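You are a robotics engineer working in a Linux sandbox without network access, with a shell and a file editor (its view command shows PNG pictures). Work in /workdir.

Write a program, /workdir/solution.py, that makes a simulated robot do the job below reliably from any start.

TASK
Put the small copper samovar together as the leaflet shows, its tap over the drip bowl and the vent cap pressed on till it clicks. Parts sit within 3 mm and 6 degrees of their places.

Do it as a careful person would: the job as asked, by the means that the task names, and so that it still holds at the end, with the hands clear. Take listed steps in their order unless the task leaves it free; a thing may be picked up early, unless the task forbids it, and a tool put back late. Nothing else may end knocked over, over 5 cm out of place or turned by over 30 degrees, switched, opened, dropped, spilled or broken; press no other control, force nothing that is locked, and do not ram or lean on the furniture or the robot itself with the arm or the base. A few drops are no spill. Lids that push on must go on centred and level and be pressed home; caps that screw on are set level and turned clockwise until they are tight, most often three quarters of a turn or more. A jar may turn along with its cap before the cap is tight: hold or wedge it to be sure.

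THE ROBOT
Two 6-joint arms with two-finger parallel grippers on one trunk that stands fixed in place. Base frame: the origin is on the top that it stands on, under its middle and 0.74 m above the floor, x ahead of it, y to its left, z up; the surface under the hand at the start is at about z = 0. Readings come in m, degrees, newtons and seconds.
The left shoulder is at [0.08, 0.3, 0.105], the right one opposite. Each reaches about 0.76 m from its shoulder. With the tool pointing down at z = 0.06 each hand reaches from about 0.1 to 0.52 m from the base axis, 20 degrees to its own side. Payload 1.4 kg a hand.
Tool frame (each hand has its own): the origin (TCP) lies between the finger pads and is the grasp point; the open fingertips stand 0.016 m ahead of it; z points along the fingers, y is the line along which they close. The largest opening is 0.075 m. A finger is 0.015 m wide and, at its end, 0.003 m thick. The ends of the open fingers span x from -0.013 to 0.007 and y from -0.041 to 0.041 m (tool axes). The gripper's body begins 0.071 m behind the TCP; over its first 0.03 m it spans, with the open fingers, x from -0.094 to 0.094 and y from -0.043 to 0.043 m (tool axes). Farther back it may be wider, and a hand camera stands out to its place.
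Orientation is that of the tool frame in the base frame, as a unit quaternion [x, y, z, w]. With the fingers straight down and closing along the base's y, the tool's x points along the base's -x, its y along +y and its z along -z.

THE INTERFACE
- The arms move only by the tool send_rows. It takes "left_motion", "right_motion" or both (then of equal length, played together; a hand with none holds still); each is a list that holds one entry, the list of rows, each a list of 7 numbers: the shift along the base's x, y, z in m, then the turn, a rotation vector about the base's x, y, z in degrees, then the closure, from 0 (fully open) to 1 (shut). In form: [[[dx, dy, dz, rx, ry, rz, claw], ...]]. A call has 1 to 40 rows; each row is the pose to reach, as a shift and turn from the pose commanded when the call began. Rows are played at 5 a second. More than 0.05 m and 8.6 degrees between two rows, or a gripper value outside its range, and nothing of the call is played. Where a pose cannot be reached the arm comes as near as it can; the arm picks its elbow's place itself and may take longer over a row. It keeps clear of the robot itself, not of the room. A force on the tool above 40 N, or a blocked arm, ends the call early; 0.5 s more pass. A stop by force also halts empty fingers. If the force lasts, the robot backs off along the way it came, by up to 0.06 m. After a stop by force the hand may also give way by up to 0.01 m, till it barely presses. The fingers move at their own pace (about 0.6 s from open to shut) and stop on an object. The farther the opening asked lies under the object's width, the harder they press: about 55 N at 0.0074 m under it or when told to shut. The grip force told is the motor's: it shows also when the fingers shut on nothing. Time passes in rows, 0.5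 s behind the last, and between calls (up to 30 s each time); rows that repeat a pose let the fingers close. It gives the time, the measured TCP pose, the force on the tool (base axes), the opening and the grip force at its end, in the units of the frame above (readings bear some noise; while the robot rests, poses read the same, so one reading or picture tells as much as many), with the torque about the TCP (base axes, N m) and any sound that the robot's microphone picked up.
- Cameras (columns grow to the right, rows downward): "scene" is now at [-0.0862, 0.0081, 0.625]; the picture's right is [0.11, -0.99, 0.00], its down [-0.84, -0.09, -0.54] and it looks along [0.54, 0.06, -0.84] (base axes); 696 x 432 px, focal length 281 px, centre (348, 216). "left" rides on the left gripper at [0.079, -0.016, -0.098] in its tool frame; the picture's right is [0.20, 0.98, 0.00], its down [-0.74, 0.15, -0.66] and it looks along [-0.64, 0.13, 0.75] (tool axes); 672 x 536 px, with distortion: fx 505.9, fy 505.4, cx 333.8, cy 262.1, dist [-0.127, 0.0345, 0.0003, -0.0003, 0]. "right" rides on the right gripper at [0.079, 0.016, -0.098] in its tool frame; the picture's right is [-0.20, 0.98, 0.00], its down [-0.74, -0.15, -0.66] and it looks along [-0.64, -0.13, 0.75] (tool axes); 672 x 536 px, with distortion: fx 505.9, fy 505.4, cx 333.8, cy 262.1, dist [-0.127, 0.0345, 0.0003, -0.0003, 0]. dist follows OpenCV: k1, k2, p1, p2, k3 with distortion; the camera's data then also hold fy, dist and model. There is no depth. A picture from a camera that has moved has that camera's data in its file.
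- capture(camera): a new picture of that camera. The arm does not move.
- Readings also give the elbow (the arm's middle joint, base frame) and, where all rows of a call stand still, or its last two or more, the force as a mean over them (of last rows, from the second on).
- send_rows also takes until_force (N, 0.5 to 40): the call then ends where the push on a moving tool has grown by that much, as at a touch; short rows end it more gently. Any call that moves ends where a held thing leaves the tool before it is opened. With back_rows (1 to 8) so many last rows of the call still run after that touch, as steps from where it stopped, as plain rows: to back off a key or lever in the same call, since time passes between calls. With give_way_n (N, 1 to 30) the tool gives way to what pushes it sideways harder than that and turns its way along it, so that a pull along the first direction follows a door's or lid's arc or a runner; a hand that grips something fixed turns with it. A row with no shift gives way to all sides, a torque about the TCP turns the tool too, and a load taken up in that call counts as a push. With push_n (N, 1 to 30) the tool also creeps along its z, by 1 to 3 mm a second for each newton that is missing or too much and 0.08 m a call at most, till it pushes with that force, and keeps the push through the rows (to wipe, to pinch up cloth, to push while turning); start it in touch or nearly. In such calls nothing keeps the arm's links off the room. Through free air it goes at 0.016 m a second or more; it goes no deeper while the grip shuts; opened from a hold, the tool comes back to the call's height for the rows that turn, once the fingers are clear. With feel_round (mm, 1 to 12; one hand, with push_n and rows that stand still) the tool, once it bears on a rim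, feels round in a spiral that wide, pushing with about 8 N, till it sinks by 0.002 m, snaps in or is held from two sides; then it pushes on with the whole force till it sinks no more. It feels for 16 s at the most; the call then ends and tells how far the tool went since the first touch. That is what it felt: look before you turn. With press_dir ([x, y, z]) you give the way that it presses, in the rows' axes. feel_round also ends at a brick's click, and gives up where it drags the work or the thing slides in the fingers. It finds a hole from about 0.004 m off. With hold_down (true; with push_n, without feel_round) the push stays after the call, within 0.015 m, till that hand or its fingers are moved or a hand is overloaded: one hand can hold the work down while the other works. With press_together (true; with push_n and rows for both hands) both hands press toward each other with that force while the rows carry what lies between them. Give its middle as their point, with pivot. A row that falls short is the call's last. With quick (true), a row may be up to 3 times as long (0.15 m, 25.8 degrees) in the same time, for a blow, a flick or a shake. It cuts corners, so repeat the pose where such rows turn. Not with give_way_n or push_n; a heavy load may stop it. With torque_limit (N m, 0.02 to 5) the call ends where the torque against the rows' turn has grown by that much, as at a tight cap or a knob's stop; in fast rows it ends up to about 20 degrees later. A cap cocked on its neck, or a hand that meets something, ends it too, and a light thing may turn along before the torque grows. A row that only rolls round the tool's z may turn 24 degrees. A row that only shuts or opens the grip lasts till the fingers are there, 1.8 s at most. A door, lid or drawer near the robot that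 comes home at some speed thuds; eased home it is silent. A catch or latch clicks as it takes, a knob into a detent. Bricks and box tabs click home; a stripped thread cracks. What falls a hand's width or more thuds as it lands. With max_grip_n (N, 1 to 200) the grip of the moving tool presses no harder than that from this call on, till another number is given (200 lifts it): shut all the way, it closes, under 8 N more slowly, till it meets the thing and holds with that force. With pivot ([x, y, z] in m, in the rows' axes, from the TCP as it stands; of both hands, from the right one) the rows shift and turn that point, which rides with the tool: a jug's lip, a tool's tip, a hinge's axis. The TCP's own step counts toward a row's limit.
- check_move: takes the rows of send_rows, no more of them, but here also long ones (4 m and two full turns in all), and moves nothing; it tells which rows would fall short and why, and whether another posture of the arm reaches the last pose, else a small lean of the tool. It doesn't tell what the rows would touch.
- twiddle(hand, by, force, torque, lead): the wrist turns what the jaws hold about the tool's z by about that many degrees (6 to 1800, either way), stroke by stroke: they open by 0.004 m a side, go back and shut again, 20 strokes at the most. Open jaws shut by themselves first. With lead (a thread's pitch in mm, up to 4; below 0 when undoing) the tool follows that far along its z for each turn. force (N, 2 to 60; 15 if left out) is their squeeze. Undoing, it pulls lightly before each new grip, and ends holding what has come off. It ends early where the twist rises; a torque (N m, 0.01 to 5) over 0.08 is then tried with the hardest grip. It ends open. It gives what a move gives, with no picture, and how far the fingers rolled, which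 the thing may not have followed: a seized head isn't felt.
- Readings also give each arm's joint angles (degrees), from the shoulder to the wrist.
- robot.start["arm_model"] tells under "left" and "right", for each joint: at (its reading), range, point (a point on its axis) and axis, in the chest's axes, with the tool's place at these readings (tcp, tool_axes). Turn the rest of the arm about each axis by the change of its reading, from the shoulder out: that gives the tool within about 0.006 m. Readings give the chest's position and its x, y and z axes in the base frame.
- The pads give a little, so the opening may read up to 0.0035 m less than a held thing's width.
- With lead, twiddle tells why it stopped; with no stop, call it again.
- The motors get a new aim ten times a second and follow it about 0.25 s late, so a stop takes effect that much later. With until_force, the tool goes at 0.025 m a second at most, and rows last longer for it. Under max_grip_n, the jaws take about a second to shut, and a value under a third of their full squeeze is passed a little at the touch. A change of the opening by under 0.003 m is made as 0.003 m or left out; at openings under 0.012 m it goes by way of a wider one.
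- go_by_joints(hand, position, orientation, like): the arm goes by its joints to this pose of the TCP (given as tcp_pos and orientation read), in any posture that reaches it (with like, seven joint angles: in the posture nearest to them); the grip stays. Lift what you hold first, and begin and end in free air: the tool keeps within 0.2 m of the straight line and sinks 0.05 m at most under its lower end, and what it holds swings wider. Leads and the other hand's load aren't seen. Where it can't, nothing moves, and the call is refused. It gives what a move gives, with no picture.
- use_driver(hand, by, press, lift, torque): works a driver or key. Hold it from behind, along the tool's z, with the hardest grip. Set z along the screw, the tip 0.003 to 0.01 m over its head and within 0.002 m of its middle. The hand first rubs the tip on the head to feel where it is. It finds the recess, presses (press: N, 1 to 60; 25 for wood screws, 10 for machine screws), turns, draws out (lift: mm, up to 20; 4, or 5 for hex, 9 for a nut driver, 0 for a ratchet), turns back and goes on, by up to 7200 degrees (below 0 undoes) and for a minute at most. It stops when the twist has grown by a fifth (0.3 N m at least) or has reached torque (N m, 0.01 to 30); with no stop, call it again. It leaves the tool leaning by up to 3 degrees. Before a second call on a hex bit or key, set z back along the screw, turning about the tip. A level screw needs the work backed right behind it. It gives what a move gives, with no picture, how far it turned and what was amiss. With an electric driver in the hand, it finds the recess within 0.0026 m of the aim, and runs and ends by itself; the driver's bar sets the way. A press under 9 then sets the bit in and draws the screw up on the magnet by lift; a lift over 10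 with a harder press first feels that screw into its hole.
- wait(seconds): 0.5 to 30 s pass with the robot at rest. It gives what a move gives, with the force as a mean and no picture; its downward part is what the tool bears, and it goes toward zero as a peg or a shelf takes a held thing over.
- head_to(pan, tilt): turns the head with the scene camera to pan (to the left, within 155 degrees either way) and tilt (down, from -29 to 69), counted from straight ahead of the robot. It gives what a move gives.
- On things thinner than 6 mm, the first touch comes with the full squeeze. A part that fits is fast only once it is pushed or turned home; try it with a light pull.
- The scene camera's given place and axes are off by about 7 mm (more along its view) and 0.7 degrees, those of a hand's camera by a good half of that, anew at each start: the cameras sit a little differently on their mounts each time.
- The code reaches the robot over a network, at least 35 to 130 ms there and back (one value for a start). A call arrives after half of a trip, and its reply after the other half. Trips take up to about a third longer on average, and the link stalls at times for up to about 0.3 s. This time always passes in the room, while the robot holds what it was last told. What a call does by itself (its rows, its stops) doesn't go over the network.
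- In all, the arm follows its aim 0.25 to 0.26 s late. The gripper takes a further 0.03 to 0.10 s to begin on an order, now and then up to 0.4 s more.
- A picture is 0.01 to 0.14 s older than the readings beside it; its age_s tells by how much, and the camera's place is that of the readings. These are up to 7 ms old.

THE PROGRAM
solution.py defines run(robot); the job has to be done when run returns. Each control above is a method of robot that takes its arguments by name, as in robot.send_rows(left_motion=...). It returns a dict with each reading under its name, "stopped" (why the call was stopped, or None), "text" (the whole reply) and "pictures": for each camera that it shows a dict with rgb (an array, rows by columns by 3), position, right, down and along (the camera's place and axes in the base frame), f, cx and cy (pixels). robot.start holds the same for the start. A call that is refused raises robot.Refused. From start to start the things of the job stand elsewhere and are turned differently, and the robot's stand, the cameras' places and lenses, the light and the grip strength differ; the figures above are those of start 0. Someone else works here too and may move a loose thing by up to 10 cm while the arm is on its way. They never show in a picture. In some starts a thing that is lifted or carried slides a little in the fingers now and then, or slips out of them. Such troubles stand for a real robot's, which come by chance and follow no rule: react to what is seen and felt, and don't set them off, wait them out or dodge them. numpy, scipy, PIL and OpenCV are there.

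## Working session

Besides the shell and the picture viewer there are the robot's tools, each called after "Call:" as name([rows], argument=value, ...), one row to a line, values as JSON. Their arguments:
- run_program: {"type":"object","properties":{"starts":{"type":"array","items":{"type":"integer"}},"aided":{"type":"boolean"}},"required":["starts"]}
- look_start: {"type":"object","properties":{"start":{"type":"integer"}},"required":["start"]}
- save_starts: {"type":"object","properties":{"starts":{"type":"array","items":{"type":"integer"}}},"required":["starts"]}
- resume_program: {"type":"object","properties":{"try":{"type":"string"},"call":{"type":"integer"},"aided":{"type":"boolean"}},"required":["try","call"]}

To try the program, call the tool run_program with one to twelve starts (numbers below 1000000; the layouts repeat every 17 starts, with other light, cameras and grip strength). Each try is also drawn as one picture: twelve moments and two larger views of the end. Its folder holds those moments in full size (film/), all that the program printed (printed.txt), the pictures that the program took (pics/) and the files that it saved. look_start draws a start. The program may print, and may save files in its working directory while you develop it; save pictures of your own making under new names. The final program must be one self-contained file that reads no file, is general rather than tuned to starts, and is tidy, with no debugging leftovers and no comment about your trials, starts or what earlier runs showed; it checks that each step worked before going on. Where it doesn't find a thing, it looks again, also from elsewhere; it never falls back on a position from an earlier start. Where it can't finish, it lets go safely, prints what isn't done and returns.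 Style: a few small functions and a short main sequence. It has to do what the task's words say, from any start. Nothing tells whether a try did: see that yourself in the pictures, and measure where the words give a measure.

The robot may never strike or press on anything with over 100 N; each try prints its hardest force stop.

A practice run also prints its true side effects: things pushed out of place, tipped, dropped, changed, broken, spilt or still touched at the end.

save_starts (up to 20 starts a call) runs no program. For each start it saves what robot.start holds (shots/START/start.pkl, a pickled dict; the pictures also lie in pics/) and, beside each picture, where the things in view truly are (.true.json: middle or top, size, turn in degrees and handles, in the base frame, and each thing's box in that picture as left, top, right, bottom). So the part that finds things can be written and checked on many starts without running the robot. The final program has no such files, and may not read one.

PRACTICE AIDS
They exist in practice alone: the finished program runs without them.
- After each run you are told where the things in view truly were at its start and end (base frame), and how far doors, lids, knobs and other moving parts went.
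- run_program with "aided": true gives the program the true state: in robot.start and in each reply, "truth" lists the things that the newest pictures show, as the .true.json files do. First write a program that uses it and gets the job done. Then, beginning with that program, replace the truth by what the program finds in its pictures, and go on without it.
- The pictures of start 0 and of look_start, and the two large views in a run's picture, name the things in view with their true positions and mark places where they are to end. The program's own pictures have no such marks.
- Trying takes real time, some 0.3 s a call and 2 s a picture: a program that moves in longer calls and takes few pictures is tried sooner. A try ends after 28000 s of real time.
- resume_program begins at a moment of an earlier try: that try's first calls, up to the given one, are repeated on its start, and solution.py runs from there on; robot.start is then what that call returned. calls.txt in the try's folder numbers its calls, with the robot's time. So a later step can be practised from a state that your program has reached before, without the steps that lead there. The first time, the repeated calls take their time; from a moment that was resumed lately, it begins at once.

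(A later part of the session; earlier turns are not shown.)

Call:
run_program(starts=[3000,3001,3002,3003,3004,3005,3006,3007,3008,3009,3010,3011], aided=false)

```text
start 3000: the program ran to its end; ended at 735 s after 377 calls; force stops 0; side effects: none; picture: runs/044_start3000/film.png
truly, at the start (base frame, m): iron grate middle [0.143, -0.022, 0.012], turned 117.0 degrees; brass drip bowl middle [0.28, 0.365, 0.013], turned 57.0 degrees; copper samovar tank middle [0.459, 0.202, 0.07], turned -7.0 degrees; brass tap key middle [0.045, -0.078, 0.022], turned 0.0 degrees; copper samovar lid middle [0.46, -0.13, 0.02], turned -90.0 degrees; brass crown middle [0.45, -0.247, 0.024], turned 149.0 degrees; small white teapot middle [0.345, -0.205, 0.034], turned -90.0 degrees; steel tea infuser middle [0.297, 0.183, 0.026], turned -90.0 degrees; small teapot lid middle [0.562, -0.184, 0.016], turned -180.0 degrees; brass vent cap middle [0.194, -0.22, 0.009], turned -15.0 degrees; samovar foot middle [0.36, 0.01, 0.028], turned -90.0 degrees; green tray middle [0.38, 0.01, 0.01], turned -90.0 degrees; samovar leaflet middle [0.698, -0.015, 0.193], turned -90.0 degrees
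truly, at the end (base frame, m): brass drip bowl middle [0.292, 0.011, 0.024], turned -19.0 degrees; copper samovar tank middle [0.373, 0.011, 0.104], turned -90.0 degrees; brass tap key middle [0.316, 0.01, 0.094], turned -90.0 degrees; copper samovar lid middle [0.4, 0.009, 0.138], turned -90.0 degrees; brass crown middle [0.4, 0.009, 0.166], turned 179.0 degrees; small white teapot middle [0.401, 0.009, 0.204], turned -90.0 degrees; steel tea infuser middle [0.399, 0.01, 0.222], turned -121.0 degrees; small teapot lid middle [0.4, 0.01, 0.248], turned -135.0 degrees; brass vent cap middle [0.443, 0.01, 0.143], turned -29.0 degrees
The samovar is put together.

start 3001: the program ran to its end; ended at 792 s after 403 calls; force stops 0; side effects: none; picture: runs/044_start3001/film.png
truly, at the start (base frame, m): iron grate middle [0.292, 0.153, 0.018], turned -77.0 degrees; brass drip bowl middle [0.229, 0.356, 0.013], turned 31.0 degrees; copper samovar tank middle [0.462, 0.27, 0.07], turned -63.0 degrees; brass tap key middle [0.517, -0.023, 0.028], turned -168.0 degrees; copper samovar lid middle [0.46, -0.13, 0.02], turned -90.0 degrees; brass crown middle [0.325, -0.371, 0.018], turned -21.0 degrees; small white teapot middle [0.345, -0.205, 0.034], turned -90.0 degrees; steel tea infuser middle [0.168, 0.099, 0.02], turned 39.0 degrees; small teapot lid middle [0.144, -0.191, 0.013], turned 22.0 degrees; brass vent cap middle [0.502, -0.228, 0.015], turned -92.0 degrees; samovar foot middle [0.36, 0.01, 0.028], turned -90.0 degrees; green tray middle [0.38, 0.01, 0.01], turned -90.0 degrees; samovar leaflet middle [0.696, -0.002, 0.193], turned -93.0 degrees
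truly, at the end (base frame, m): brass drip bowl middle [0.292, 0.011, 0.024], turned -60.0 degrees; copper samovar tank middle [0.374, 0.011, 0.104], turned -90.0 degrees; brass tap key middle [0.316, 0.01, 0.094], turned -88.0 degrees; copper samovar lid middle [0.4, 0.011, 0.138], turned -90.0 degrees; brass crown middle [0.401, 0.01, 0.166], turned 40.0 degrees; small white teapot middle [0.401, 0.01, 0.204], turned -90.0 degrees; steel tea infuser middle [0.402, 0.01, 0.222], turned 9.0 degrees; small teapot lid middle [0.402, 0.01, 0.248], turned 67.0 degrees; brass vent cap middle [0.443, 0.011, 0.143], turned -107.0 degrees
Trying again: the grate is not where it was.
The samovar is put together.

start 3002: the program ran to its end; ended at 835 s after 390 calls; force stops 0; side effects: none; picture: runs/044_start3002/film.png
truly, at the start (base frame, m): iron grate middle [0.139, 0.195, 0.012], turned 1.0 degrees; brass drip bowl middle [0.214, 0.311, 0.019], turned 57.0 degrees; copper samovar tank middle [0.391, 0.267, 0.07], turned -99.0 degrees; brass tap key middle [0.511, -0.016, 0.022], turned -127.0 degrees; copper samovar lid middle [0.41, -0.08, 0.02], turned -90.0 degrees; brass crown middle [0.461, -0.211, 0.024], turned 149.0 degrees; small white teapot middle [0.295, -0.155, 0.034], turned -90.0 degrees; steel tea infuser middle [0.084, 0.095, 0.02], turned -118.0 degrees; small teapot lid middle [0.296, -0.267, 0.016], turned -59.0 degrees; brass vent cap middle [0.45, 0.131, 0.015], turned 125.0 degrees; samovar foot middle [0.31, 0.06, 0.028], turned -90.0 degrees; green tray middle [0.33, 0.06, 0.01], turned -90.0 degrees; samovar leaflet middle [0.646, 0.061, 0.193], turned -87.0 degrees
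truly, at the end (base frame, m): brass drip bowl middle [0.241, 0.06, 0.024], turned -35.0 degrees; copper samovar tank middle [0.324, 0.061, 0.104], turned -90.0 degrees; brass tap key middle [0.266, 0.06, 0.094], turned -90.0 degrees; copper samovar lid middle [0.351, 0.061, 0.138], turned -90.0 degrees; brass crown middle [0.35, 0.06, 0.166], turned 179.0 degrees; small white teapot middle [0.35, 0.06, 0.204], turned -89.0 degrees; steel tea infuser middle [0.35, 0.06, 0.222], turned -164.0 degrees; small teapot lid middle [0.349, 0.061, 0.248], turned 30.0 degrees; brass vent cap middle [0.394, 0.061, 0.143], turned 173.0 degrees
The samovar is put together.

start 3003: the program ran to its end; ended at 810 s after 396 calls; force stops 0; side effects: none; picture: runs/044_start3003/film.png
truly, at the start (base frame, m): iron grate middle [0.3, 0.11, 0.018], turned -94.0 degrees; brass drip bowl middle [0.285, 0.187, 0.019], turned 138.0 degrees; copper samovar tank middle [0.455, 0.19, 0.07], turned -88.0 degrees; brass tap key middle [0.555, -0.137, 0.022], turned 19.0 degrees; copper samovar lid middle [0.46, -0.13, 0.02], turned -90.0 degrees; brass crown middle [0.353, -0.365, 0.018], turned -66.0 degrees; small white teapot middle [0.345, -0.205, 0.034], turned -90.0 degrees; steel tea infuser middle [0.151, 0.157, 0.02], turned 138.0 degrees; small teapot lid middle [0.117, -0.069, 0.013], turned -176.0 degrees; brass vent cap middle [0.494, 0.002, 0.015], turned -140.0 degrees; samovar foot middle [0.36, 0.01, 0.028], turned -90.0 degrees; green tray middle [0.38, 0.01, 0.01], turned -90.0 degrees; samovar leaflet middle [0.692, -0.006, 0.193], turned -92.0 degrees
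truly, at the end (base frame, m): brass drip bowl middle [0.292, 0.011, 0.024], turned 109.0 degrees; copper samovar tank middle [0.374, 0.01, 0.104], turned -89.0 degrees; brass tap key middle [0.317, 0.009, 0.094], turned 92.0 degrees; copper samovar lid middle [0.402, 0.01, 0.138], turned -90.0 degrees; brass crown middle [0.402, 0.011, 0.166], turned -31.0 degrees; small white teapot middle [0.402, 0.011, 0.204], turned -90.0 degrees; steel tea infuser middle [0.402, 0.01, 0.222], turned 108.0 degrees; small teapot lid middle [0.402, 0.01, 0.248], turned -130.0 degrees
Trying again: stopped in row 5 (right hand): the held thing left the tool; the commanded pose is now the measured one.
The samovar is put together.

start 3004: the program ran to its end; ended at 964 s after 458 calls; force stops 0; side effects: none; picture: runs/044_start3004/film.png
truly, at the start (base frame, m): iron grate middle [0.191, 0.02, 0.012], turned 142.0 degrees; brass drip bowl middle [0.26, 0.293, 0.019], turned 180.0 degrees; copper samovar tank middle [0.429, 0.3, 0.07], turned -90.0 degrees; brass tap key middle [0.158, 0.162, 0.022], turned 18.0 degrees; copper samovar lid middle [0.46, -0.03, 0.02], turned -90.0 degrees; brass crown middle [0.47, -0.15, 0.024], turned -90.0 degrees; small white teapot middle [0.345, -0.105, 0.034], turned -90.0 degrees; steel tea infuser middle [0.152, 0.286, 0.02], turned 109.0 degrees; small teapot lid middle [0.431, -0.271, 0.013], turned 111.0 degrees; brass vent cap middle [0.194, 0.21, 0.009], turned 133.0 degrees; samovar foot middle [0.36, 0.11, 0.028], turned -90.0 degrees; green tray middle [0.38, 0.11, 0.01], turned -90.0 degrees; samovar leaflet middle [0.693, 0.134, 0.193], turned -93.0 degrees
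truly, at the end (base frame, m): brass drip bowl middle [0.291, 0.11, 0.024], turned 134.0 degrees; copper samovar tank middle [0.373, 0.11, 0.104], turned -89.0 degrees; brass tap key middle [0.315, 0.109, 0.094], turned 91.0 degrees; copper samovar lid middle [0.4, 0.111, 0.138], turned -91.0 degrees; brass crown middle [0.4, 0.11, 0.166], turned -89.0 degrees; small white teapot middle [0.4, 0.111, 0.204], turned -90.0 degrees; steel tea infuser middle [0.401, 0.112, 0.222], turned 135.0 degrees; small teapot lid middle [0.401, 0.111, 0.248], turned 170.0 degrees
The samovar is put together.

start 3005: the program ran to its end; ended at 2800 s after 1186 calls; force stops 0; side effects: none; picture: runs/044_start3005/film.png
truly, at the start (base frame, m): iron grate middle [0.159, 0.168, 0.012], turned 13.0 degrees; brass drip bowl middle [0.274, 0.279, 0.019], turned 100.0 degrees; copper samovar tank middle [0.429, 0.3, 0.07], turned -90.0 degrees; brass tap key middle [0.401, -0.128, 0.028], turned 58.0 degrees; copper samovar lid middle [0.46, -0.03, 0.02], turned -90.0 degrees; brass crown middle [0.46, -0.271, 0.018], turned -145.0 degrees; small white teapot middle [0.165, -0.174, 0.028], turned -34.0 degrees; steel tea infuser middle [0.149, 0.251, 0.02], turned 142.0 degrees; small teapot lid middle [0.169, 0.028, 0.013], turned 44.0 degrees; brass vent cap middle [0.307, -0.108, 0.015], turned 65.0 degrees; samovar foot middle [0.36, 0.11, 0.028], turned -90.0 degrees; green tray middle [0.38, 0.11, 0.01], turned -90.0 degrees; samovar leaflet middle [0.688, 0.115, 0.193], turned -90.0 degrees
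truly, at the end (base frame, m): brass drip bowl middle [0.291, 0.11, 0.024], turned 56.0 degrees; copper samovar tank middle [0.373, 0.11, 0.104], turned -89.0 degrees; brass tap key middle [0.316, 0.109, 0.094], turned 90.0 degrees; copper samovar lid middle [0.4, 0.111, 0.138], turned -90.0 degrees; brass crown middle [0.4, 0.11, 0.166], turned -100.0 degrees; small white teapot middle [0.4, 0.111, 0.204], turned -93.0 degrees; steel tea infuser middle [0.4, 0.11, 0.222], turned 61.0 degrees; small teapot lid middle [0.4, 0.11, 0.248], turned 71.0 degrees
Trying again: stopped in row 9 (left hand): the held thing left the tool; the commanded pose is now the measured one.
Trying again: the grate is nowhere to be seen.
Trying again: the grate is nowhere to be seen.
Trying again: the grate is nowhere to be seen.
Trying again: the grate is nowhere to be seen.
Trying again: stopped in row 5 (left hand): the held thing left the tool; the commanded pose is now the measured one.
The samovar is put together.

start 3006: the program ran to its end; ended at 810 s after 398 calls; force stops 0; side effects: none; picture: runs/044_start3006/film.png
truly, at the start (base frame, m): iron grate middle [0.148, 0.013, 0.012], turned 93.0 degrees; brass drip bowl middle [0.267, 0.358, 0.019], turned -149.0 degrees; copper samovar tank middle [0.431, 0.417, 0.07], turned 168.0 degrees; brass tap key middle [0.202, -0.002, 0.022], turned -98.0 degrees; copper samovar lid middle [0.46, -0.03, 0.02], turned -90.0 degrees; brass crown middle [0.47, -0.15, 0.024], turned -90.0 degrees; small white teapot middle [0.345, -0.105, 0.034], turned -90.0 degrees; steel tea infuser middle [0.185, 0.146, 0.02], turned 26.0 degrees; small teapot lid middle [0.45, -0.271, 0.013], turned -152.0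 degrees; brass vent cap middle [0.374, 0.2, 0.015], turned 173.0 degrees; samovar foot middle [0.36, 0.11, 0.028], turned -90.0 degrees; green tray middle [0.38, 0.11, 0.01], turned -90.0 degrees; samovar leaflet middle [0.699, 0.114, 0.193], turned -88.0 degrees
truly, at the end (base frame, m): brass drip bowl middle [0.292, 0.11, 0.024], turned 136.0 degrees; copper samovar tank middle [0.374, 0.11, 0.104], turned -90.0 degrees; brass tap key middle [0.317, 0.11, 0.094], turned -89.0 degrees; copper samovar lid middle [0.401, 0.11, 0.138], turned -90.0 degrees; brass crown middle [0.4, 0.111, 0.166], turned -60.0 degrees; small white teapot middle [0.399, 0.11, 0.204], turned -90.0 degrees; steel tea infuser middle [0.4, 0.11, 0.222], turned 15.0 degrees; small teapot lid middle [0.4, 0.11, 0.248], turned -106.0 degrees; brass vent cap middle [0.444, 0.11, 0.143], turned 142.0 degrees
The samovar is put together.

start 3007: the program ran to its end; ended at 1058 s after 517 calls; force stops 0; side effects: none; picture: runs/044_start3007/film.png
truly, at the start (base frame, m): iron grate middle [0.161, 0.168, 0.012], turned -102.0 degrees; brass drip bowl middle [0.334, 0.339, 0.019], turned -10.0 degrees; copper samovar tank middle [0.475, 0.362, 0.07], turned 95.0 degrees; brass tap key middle [0.151, 0.246, 0.022], turned 142.0 degrees; copper samovar lid middle [0.387, -0.035, 0.02], turned 88.0 degrees; brass crown middle [0.337, -0.285, 0.018], turned 146.0 degrees; small white teapot middle [0.16, 0.002, 0.028], turned 107.0 degrees; steel tea infuser middle [0.476, 0.234, 0.026], turned -178.0 degrees; small teapot lid middle [0.437, -0.265, 0.013], turned -166.0 degrees; brass vent cap middle [0.365, -0.181, 0.015], turned 41.0 degrees; samovar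 foot middle [0.36, 0.11, 0.028], turned -90.0 degrees; green tray middle [0.38, 0.11, 0.01], turned -90.0 degrees; samovar leaflet middle [0.692, 0.101, 0.193], turned -91.0 degrees
truly, at the end (base frame, m): brass drip bowl middle [0.292, 0.11, 0.024], turned -55.0 degrees; copper samovar tank middle [0.373, 0.11, 0.104], turned -91.0 degrees; brass tap key middle [0.316, 0.111, 0.094], turned -91.0 degrees; copper samovar lid middle [0.401, 0.11, 0.138], turned -91.0 degrees; brass crown middle [0.399, 0.11, 0.166], turned -169.0 degrees; small white teapot middle [0.399, 0.11, 0.204], turned -90.0 degrees; steel tea infuser middle [0.399, 0.111, 0.222], turned -178.0 degrees; small teapot lid middle [0.4, 0.111, 0.248], turned -107.0 degrees
Trying again: the grate is not where it was.
The samovar is put together.

start 3008: the program ran to its end; ended at 3103 s after 1254 calls; force stops 0; side effects: none; picture: runs/044_start3008/film.png
truly, at the start (base frame, m): iron grate middle [0.164, 0.068, 0.012], turned 0.0 degrees; copper samovar tank middle [0.429, 0.3, 0.07], turned -90.0 degrees; brass tap key middle [0.501, 0.104, 0.028], turned 68.0 degrees; copper samovar lid middle [0.46, -0.03, 0.02], turned -90.0 degrees; brass crown middle [0.526, -0.235, 0.018], turned 88.0 degrees; small white teapot middle [0.154, -0.046, 0.028], turned -106.0 degrees; steel tea infuser middle [0.3, 0.219, 0.026], turned -169.0 degrees; small teapot lid middle [0.339, -0.266, 0.013], turned 136.0 degrees; brass vent cap middle [0.571, -0.073, 0.008], turned 84.0 degrees; samovar foot middle [0.36, 0.11, 0.028], turned -90.0 degrees; green tray middle [0.38, 0.11, 0.01], turned -90.0 degrees; samovar leaflet middle [0.698, 0.115, 0.193], turned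 -91.0 degrees
truly, at the end (base frame, m): brass drip bowl middle [0.291, 0.11, 0.024], turned 103.0 degrees; copper samovar tank middle [0.373, 0.11, 0.104], turned -90.0 degrees; brass tap key middle [0.316, 0.11, 0.094], turned 90.0 degrees; copper samovar lid middle [0.401, 0.111, 0.138], turned -90.0 degrees; brass crown middle [0.401, 0.11, 0.166], turned 118.0 degrees; small white teapot middle [0.183, -0.026, 0.033], turned -92.0 degrees; steel tea infuser middle [0.3, 0.219, 0.026], turned -169.0 degrees; small teapot lid middle [0.339, -0.266, 0.013], turned 136.0 degrees; brass weight of 500 g middle [0.25, 0.9, 0.039], turned 90.0 degrees; brass weight of 200 g middle [0.25, 0.958, 0.031], turned 90.0 degrees
Trying again: stopped in row 5 (left hand): the held thing left the tool; the commanded pose is now the measured one.
Trying again: the left arm finds no free way.
Trying again: the left arm finds no free way.
Trying again: the left arm finds no free way.
Trying again: the left arm finds no free way.
Trying again: the left arm finds no free way.
Trying again: the teapot is nowhere to be seen.
Trying again: the teapot is nowhere to be seen.
Trying again: the teapot is nowhere to be seen.
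Trying again: the teapot is nowhere to be seen.
Trying again: the teapot is nowhere to be seen.
Trying again: the teapot is nowhere to be seen.
Stopped: the teapot could not be put in its place.
Not in place: teapot, infuser, teapot lid.

start 3009: the program ran to its end; ended at 753 s after 379 calls; force stops 0; side effects: none; picture: runs/044_start3009/film.png
truly, at the start (base frame, m): iron grate middle [0.125, 0.156, 0.012], turned -170.0 degrees; brass drip bowl middle [0.17, 0.35, 0.013], turned -144.0 degrees; copper samovar tank middle [0.471, 0.301, 0.07], turned 165.0 degrees; brass tap key middle [0.551, -0.093, 0.022], turned -71.0 degrees; copper samovar lid middle [0.46, -0.03, 0.02], turned -90.0 degrees; brass crown middle [0.508, -0.168, 0.024], turned -12.0 degrees; small white teapot middle [0.449, -0.284, 0.028], turned 157.0 degrees; steel tea infuser middle [0.314, 0.384, 0.026], turned -93.0 degrees; small teapot lid middle [0.149, 0.01, 0.013], turned -65.0 degrees; brass vent cap middle [0.185, 0.246, 0.009], turned -155.0 degrees; samovar foot middle [0.36, 0.11, 0.028], turned -90.0 degrees; green tray middle [0.38, 0.11, 0.01], turned -90.0 degrees; samovar leaflet middle [0.705, 0.136, 0.193], turned -90.0 degrees
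truly, at the end (base frame, m): brass drip bowl middle [0.292, 0.111, 0.024], turned 111.0 degrees; copper samovar tank middle [0.374, 0.11, 0.104], turned -89.0 degrees; brass tap key middle [0.317, 0.109, 0.094], turned -93.0 degrees; copper samovar lid middle [0.401, 0.11, 0.138], turned -90.0 degrees; brass crown middle [0.4, 0.11, 0.166], turned 3.0 degrees; small white teapot middle [0.4, 0.11, 0.204], turned -89.0 degrees; steel tea infuser middle [0.399, 0.111, 0.222], turned -152.0 degrees; small teapot lid middle [0.4, 0.111, 0.248], turned -20.0 degrees
Trying again: the vent cap is not where it was.
The samovar is put together.

start 3010: the program ran to its end; ended at 761 s after 389 calls; force stops 0; side effects: none; picture: runs/044_start3010/film.png
truly, at the start (base frame, m): iron grate middle [0.264, 0.155, 0.018], turned 70.0 degrees; brass drip bowl middle [0.251, 0.243, 0.019], turned 138.0 degrees; copper samovar tank middle [0.432, 0.193, 0.07], turned 81.0 degrees; brass tap key middle [0.141, 0.135, 0.022], turned 115.0 degrees; copper samovar lid middle [0.46, -0.13, 0.02], turned -90.0 degrees; brass crown middle [0.506, -0.248, 0.024], turned 109.0 degrees; small white teapot middle [0.375, -0.27, 0.034], turned -90.0 degrees; steel tea infuser middle [0.149, 0.054, 0.02], turned 139.0 degrees; small teapot lid middle [0.198, -0.107, 0.016], turned -43.0 degrees; brass vent cap middle [0.365, -0.139, 0.015], turned -121.0 degrees; samovar foot middle [0.36, 0.01, 0.028], turned -90.0 degrees; green tray middle [0.38, 0.01, 0.01], turned -90.0 degrees; samovar leaflet middle [0.702, 0.021, 0.193], turned -89.0 degrees
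truly, at the end (base frame, m): brass drip bowl middle [0.291, 0.01, 0.024], turned 79.0 degrees; copper samovar tank middle [0.374, 0.01, 0.104], turned -90.0 degrees; brass tap key middle [0.317, 0.01, 0.094], turned 91.0 degrees; copper samovar lid middle [0.401, 0.01, 0.138], turned -91.0 degrees; brass crown middle [0.4, 0.01, 0.166], turned 152.0 degrees; small white teapot middle [0.401, 0.009, 0.204], turned -90.0 degrees; steel tea infuser middle [0.4, 0.01, 0.222], turned 109.0 degrees; small teapot lid middle [0.401, 0.01, 0.248], turned 3.0 degrees; brass vent cap middle [0.444, 0.009, 0.143], turned -61.0 degrees
The samovar is put together.

start 3011: the program ran to its end; ended at 1109 s after 531 calls; force stops 0; side effects: none; picture: runs/044_start3011/film.png
truly, at the start (base frame, m): iron grate middle [0.141, 0.206, 0.012], turned -90.0 degrees; brass drip bowl middle [0.219, 0.082, 0.019], turned 6.0 degrees; copper samovar tank middle [0.407, 0.228, 0.07], turned -106.0 degrees; brass tap key middle [0.183, -0.154, 0.028], turned 112.0 degrees; copper samovar lid middle [0.42, -0.248, 0.02], turned 0.0 degrees; brass crown middle [0.38, -0.428, 0.018], turned 153.0 degrees; small white teapot middle [0.261, -0.297, 0.034], turned 2.0 degrees; steel tea infuser middle [0.062, 0.11, 0.02], turned -31.0 degrees; small teapot lid middle [0.058, -0.15, 0.013], turned 34.0 degrees; brass vent cap middle [0.263, -0.193, 0.015], turned -155.0 degrees; samovar foot middle [0.31, -0.04, 0.028], turned -90.0 degrees; green tray middle [0.33, -0.04, 0.01], turned -90.0 degrees; samovar leaflet middle [0.651, -0.053, 0.193], turned -89.0 degrees
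truly, at the end (base frame, m): brass drip bowl middle [0.241, -0.04, 0.024], turned 6.0 degrees; copper samovar tank middle [0.324, -0.039, 0.104], turned -90.0 degrees; brass tap key middle [0.266, -0.04, 0.094], turned 90.0 degrees; copper samovar lid middle [0.35, -0.038, 0.138], turned -89.0 degrees; brass crown middle [0.35, -0.04, 0.166], turned -148.0 degrees; small white teapot middle [0.35, -0.04, 0.204], turned -91.0 degrees; steel tea infuser middle [0.35, -0.039, 0.222], turned -90.0 degrees; small teapot lid middle [0.35, -0.04, 0.248], turned 93.0 degrees; brass vent cap middle [0.394, -0.037, 0.143], turned -107.0 degrees
Trying again: the vent cap is not where it was.
Trying again: the vent cap does not sit on its place.
Trying again: the vent cap does not stay where it was seen.
Trying again: the vent cap does not stay where it was seen.
Trying again: the vent cap does not stay where it was seen.
Trying again: the vent cap does not stay where it was seen.
Trying again: the vent cap does not stay where it was seen.
The samovar is put together.
```

```bash
cd /workdir; cp solution.py /tmp/good_044.py; ls runs/044_start3008 | head; ls runs/044_start3008/pics | wc -l; grep -n "left the tool" runs/044_start30{03,05,08}/calls.txt | cut -c1-260; sed -n 1,6p runs/044_start3008/calls.txt | cut -c1-260; cat dev/mont.py
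```

```text
calls.txt
film
film.png
pics
printed.txt
solution.py
804
1 5.3 s send_rows
2 6.3 s send_rows
3 6.3 s capture
4 11.3 s send_rows
5 12.2 s send_rows
6 12.3 s capture
import cv2,sys,numpy as np
# mont.py out cols scale [r] files...
out,cols,scale=sys.argv[1],int(sys.argv[2]),float(sys.argv[3]); fs=sys.argv[4:]
rot=fs[0]=='r'
if rot: fs=fs[1:]
ims=[]
for f in fs:
    im=cv2.imread(f)
    if rot and 'scene' not in f: im=im[::-1,::-1].copy()
    im=cv2.resize(im,None,fx=scale,fy=scale,interpolation=cv2.INTER_AREA if scale<1 else cv2.INTER_CUBIC)
    cv2.putText(im,f.split('/')[-1][:-4],(3,14),0,.5,(0,0,255),1); ims.append(im)
H=max(i.shape[0] for i in ims);W=max(i.shape[1] for i in ims)
rows=(len(ims)+cols-1)//cols
M=np.zeros((rows*H,cols*W,3),np.uint8)
for k,i in enumerate(ims): M[k//cols*H:k//cols*H+i.shape[0],k%cols*W:k%cols*W+i.shape[1]]=i
cv2.imwrite(out,M)
```

View /workdir/runs/044_start3008/film.png

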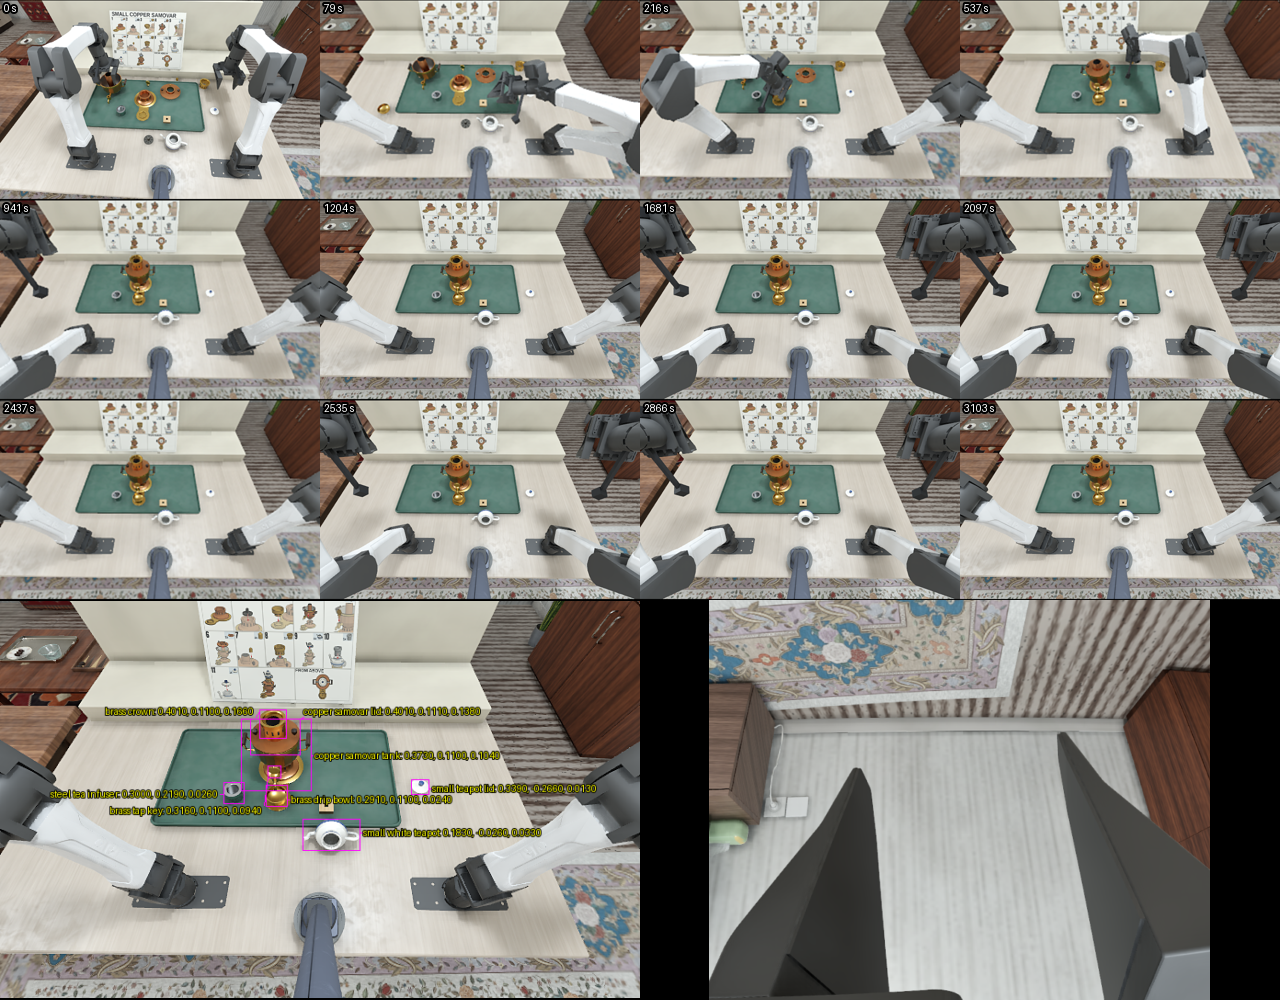

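```bash
cd /workdir; d=runs/044_start3008; sed -n 300,420p $d/calls.txt | awk '{printf "%s:%s:%s ", $1,$2,substr($4,1,1)} END{print ""}'; ls $d/pics | grep png | awk -F_ '$1+0>=300 && $1+0<=520' | tr '\n' ' '; ls $d/pics | tail -2;  ls $d/film
```

```text
300:696.1:s 301:697.2:s 302:698.4:s 303:699.6:s 304:700.7:s 305:701.7:s 306:703.0:s 307:704.8:s 308:704.8:c 309:711.0:s 310:713.9:s 311:718.6:s 312:720.7:s 313:720.8:c 314:723.3:s 315:723.4:c 316:725.4:s 317:726.4:s 318:727.3:s 319:728.7:s 320:730.2:s 321:730.3:c 322:733.6:s 323:735.1:s 324:739.8:s 325:741.1:s 326:741.1:c 327:748.5:s 328:750.1:s 329:750.1:c 330:755.6:s 331:756.8:s 332:756.8:c 333:761.7:s 334:765.3:s 335:770.2:s 336:771.7:s 337:771.8:c 338:776.0:s 339:776.1:c 340:780.9:s 341:784.7:s 342:784.7:c 343:790.8:s 344:795.3:s 345:795.3:c 346:800.2:s 347:802.3:s 348:802.4:c 349:807.4:s 350:812.0:s 351:813.0:s 352:817.7:s 353:821.5:s 354:821.5:c 355:826.7:s 356:831.1:s 357:831.1:c 358:844.1:s 359:848.7:s 360:852.8:s 361:852.9:c 362:860.0:s 363:861.0:s 364:861.0:c 365:865.7:s 366:865.7:c 367:870.8:s 368:874.0:s 369:879.0:s 370:880.1:s 371:880.2:c 372:884.8:s 373:884.8:c 374:889.6:s 375:893.5:s 376:893.5:c 377:899.6:s 378:904.5:s 379:905.9:s 380:905.9:c 381:910.9:s 382:912.6:s 383:912.6:c 384:917.5:s 385:921.5:s 386:926.2:s 387:929.2:s 388:929.2:c 389:933.1:s 390:933.2:c 391:938.0:s 392:940.8:s 393:944.6:s 394:944.6:c 395:950.5:s 396:954.7:s 397:954.7:c 398:958.3:s 399:958.3:c 400:963.2:s 401:967.0:s 402:971.9:s 403:973.8:s 404:973.9:c 405:978.8:s 406:978.9:c 407:984.0:s 408:988.3:s 409:988.4:c 410:994.9:s 411:998.0:s 412:998.1:c 413:1001.1:s 414:1001.1:c 415:1005.8:s 416:1005.9:c 417:1010.9:s 418:1015.0:s 419:1018.9:s 420:1019.0:c 
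300_left.png 302_left.png 317_left.png 320_left.png 324_right.png 326_right.png 332_right.png 334_right.png 336_right.png 349_right.png 355_left.png 357_left.png 363_left.png 368_scene.png 371_right.png 374_right.png 379_left.png 381_left.png 385_scene.png 388_right.png 391_right.png 397_left.png 401_left.png 405_scene.png 408_right.png 410_right.png 415_left.png 417_left.png 420_scene.png 424_right.png 427_right.png 432_left.png 434_left.png 439_scene.png 442_right.png 444_right.png 449_left.png 451_left.png 454_scene.png 457_left.png 459_left.png 461_left.png 465_right.png 467_right.png 469_right.png 471_right.png 473_right.png 478_left.png 480_left.png 482_left.png 487_right.png 489_right.png 492_right.png 494_right.png 496_right.png 499_right.png 505_left.png 507_left.png 509_left.png 511_left.png 513_left.png 515_left.png 518_left.png 998_right.json
998_right.png
00_0s.png
01_79s.png
02_216s.png
03_537s.png
04_941s.png
05_1204s.png
06_1681s.png
07_2097s.png
08_2437s.png
09_2535s.png
10_2866s.png
11_3103s.png
```

```bash
cd /workdir; d=runs/044_start3008/pics; python3 dev/mont.py /tmp/m.png 4 0.5 r $d/{334_right,336_right,349_right,355_left,357_left,363_left,371_right,374_right,379_left,381_left,388_right,391_right}.png
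```

```text
(no output)
```

View /tmp/m.png

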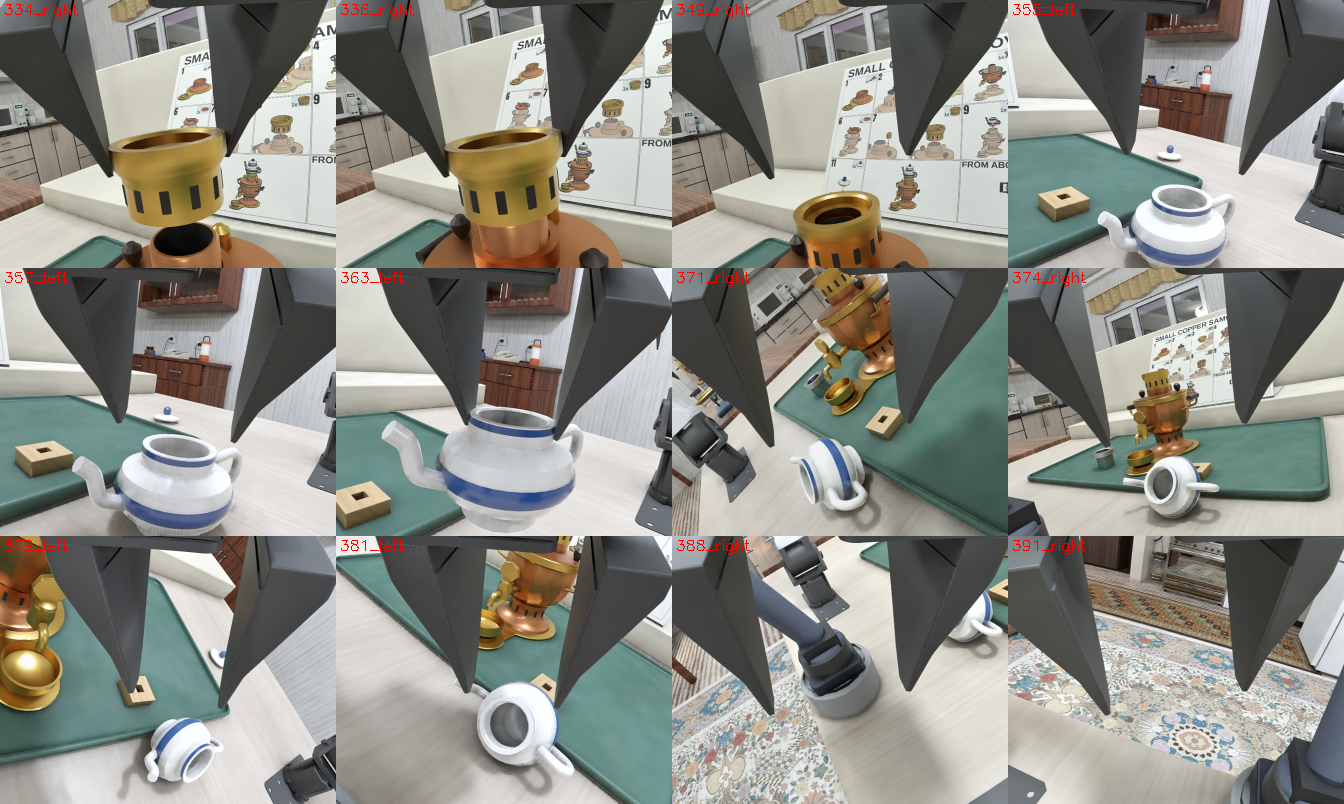

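```bash
cd /workdir; for f in runs/0{3[0-9],4[0-9]}_*/printed.txt; do if grep -q "left the tool" $f; then echo "$(dirname $f | cut -d/ -f2) slips=$(grep -c 'left the tool' $f) $(grep -h 'Not in place\|put together' $f | cut -c1-70) $(grep -o 'the [a-z ]* is nowhere' $f | sort | uniq -c | tr -s ' ' | tr '\n' ' ')"; fi; done; ls -d runs/0{3[0-9],4[0-9]}_* | wc -l; ls runs/044_start3005/pics | grep png | sort -n | awk -F_ '$1+0>=60 && $1+0<=150' | tr '\n' ' '
```

```text
040_start1024 slips=1 1357 Not in place: tap key, lid, vent cap, crown, teapot, infuser, tea  11 the tap key is nowhere 
040_start1025 slips=1 435 The samovar is put together. 
041_start1024 slips=3 435 The samovar is put together. 
041_start1028 slips=1 398 The samovar is put together. 
041_start1031 slips=1 437 The samovar is put together. 
041_start1034 slips=1 441 The samovar is put together. 
042_start2007 slips=2 576 The samovar is put together.  1 the grate is nowhere 
042_start2009 slips=2 445 The samovar is put together. 
042_start2011 slips=1 408 The samovar is put together. 
044_start3003 slips=1 The samovar is put together. 
044_start3005 slips=2 The samovar is put together.  4 the grate is nowhere 
044_start3008 slips=1 Not in place: teapot, infuser, teapot lid.  6 the teapot is nowhere 
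52
062_right.png 068_left.png 075_right.png 079_scene.png 083_left.png 085_left.png 091_left.png 097_scene.png 100_right.png 103_right.png 109_left.png 111_left.png 115_scene.png 118_left.png 121_left.png 127_right.png 129_right.png 134_scene.png 137_right.png 139_right.png 145_left.png 147_left.png 
```

View /workdir/runs/044_start3005/film.png

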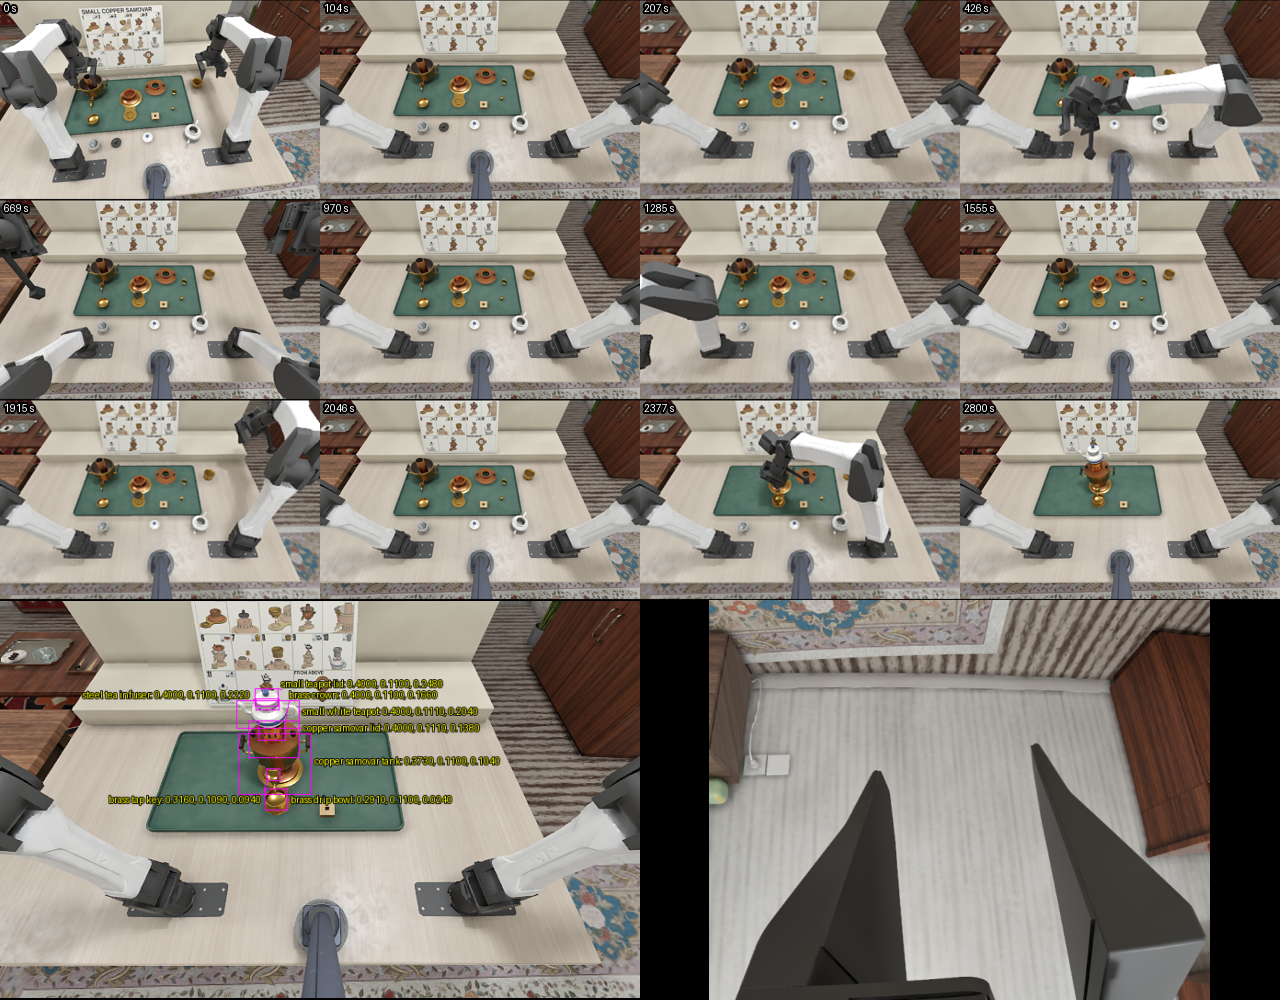

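```bash
cd /workdir; d=runs/044_start3005/pics; ls $d | grep png | sort -n | awk -F_ '$1+0>=840 && $1+0<=960' | tr '\n' ' '; python3 dev/mont.py /tmp/m.png 4 0.5 r $d/{091_left,100_right,103_right,109_left,111_left,118_left,121_left,127_right}.png
```

```text
844_right.png 846_right.png 849_scene.png 852_left.png 854_left.png 859_right.png 861_right.png 866_left.png 868_left.png 870_left.png 875_right.png 878_right.png 880_right.png 882_right.png 884_right.png 889_left.png 892_left.png 897_left.png 899_left.png 901_left.png 913_left.png 915_left.png 917_left.png 924_left.png 926_left.png 928_left.png 935_left.png 937_left.png 939_left.png 946_scene.png 948_left.png 950_left.png 953_left.png 955_left.png 
```

View /tmp/m.png

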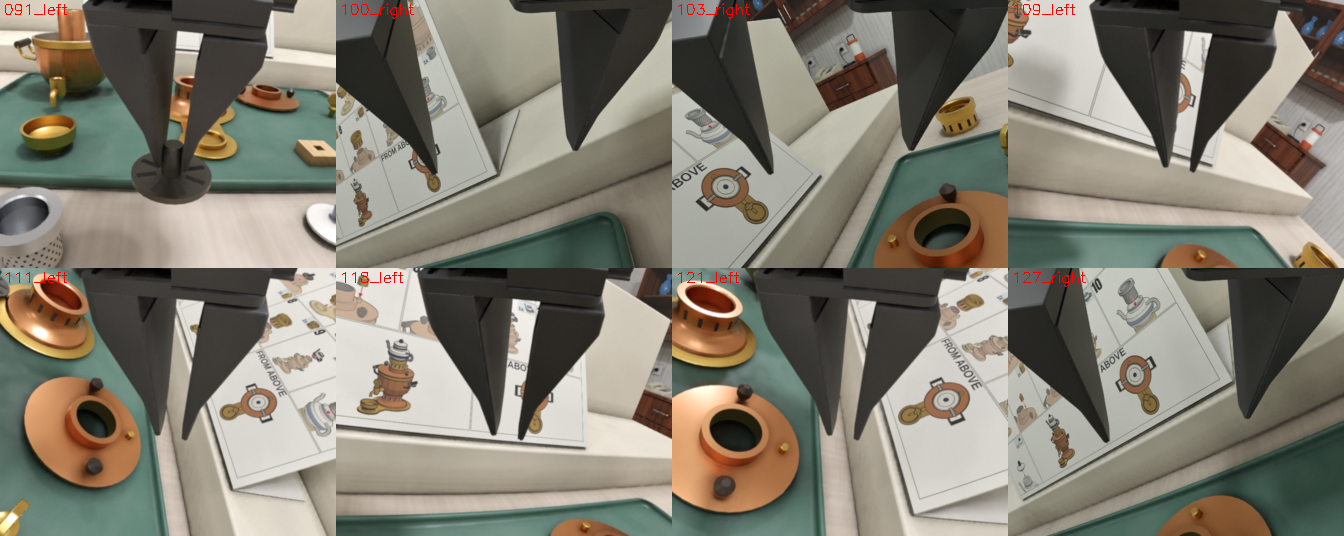

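```bash
cd /workdir; d=runs/044_start3005/pics; python3 dev/mont.py /tmp/m.png 4 0.5 r $d/{892_left,897_left,899_left,901_left,913_left,915_left,917_left,924_left,926_left,928_left,935_left,939_left}.png
```

```text
(no output)
```

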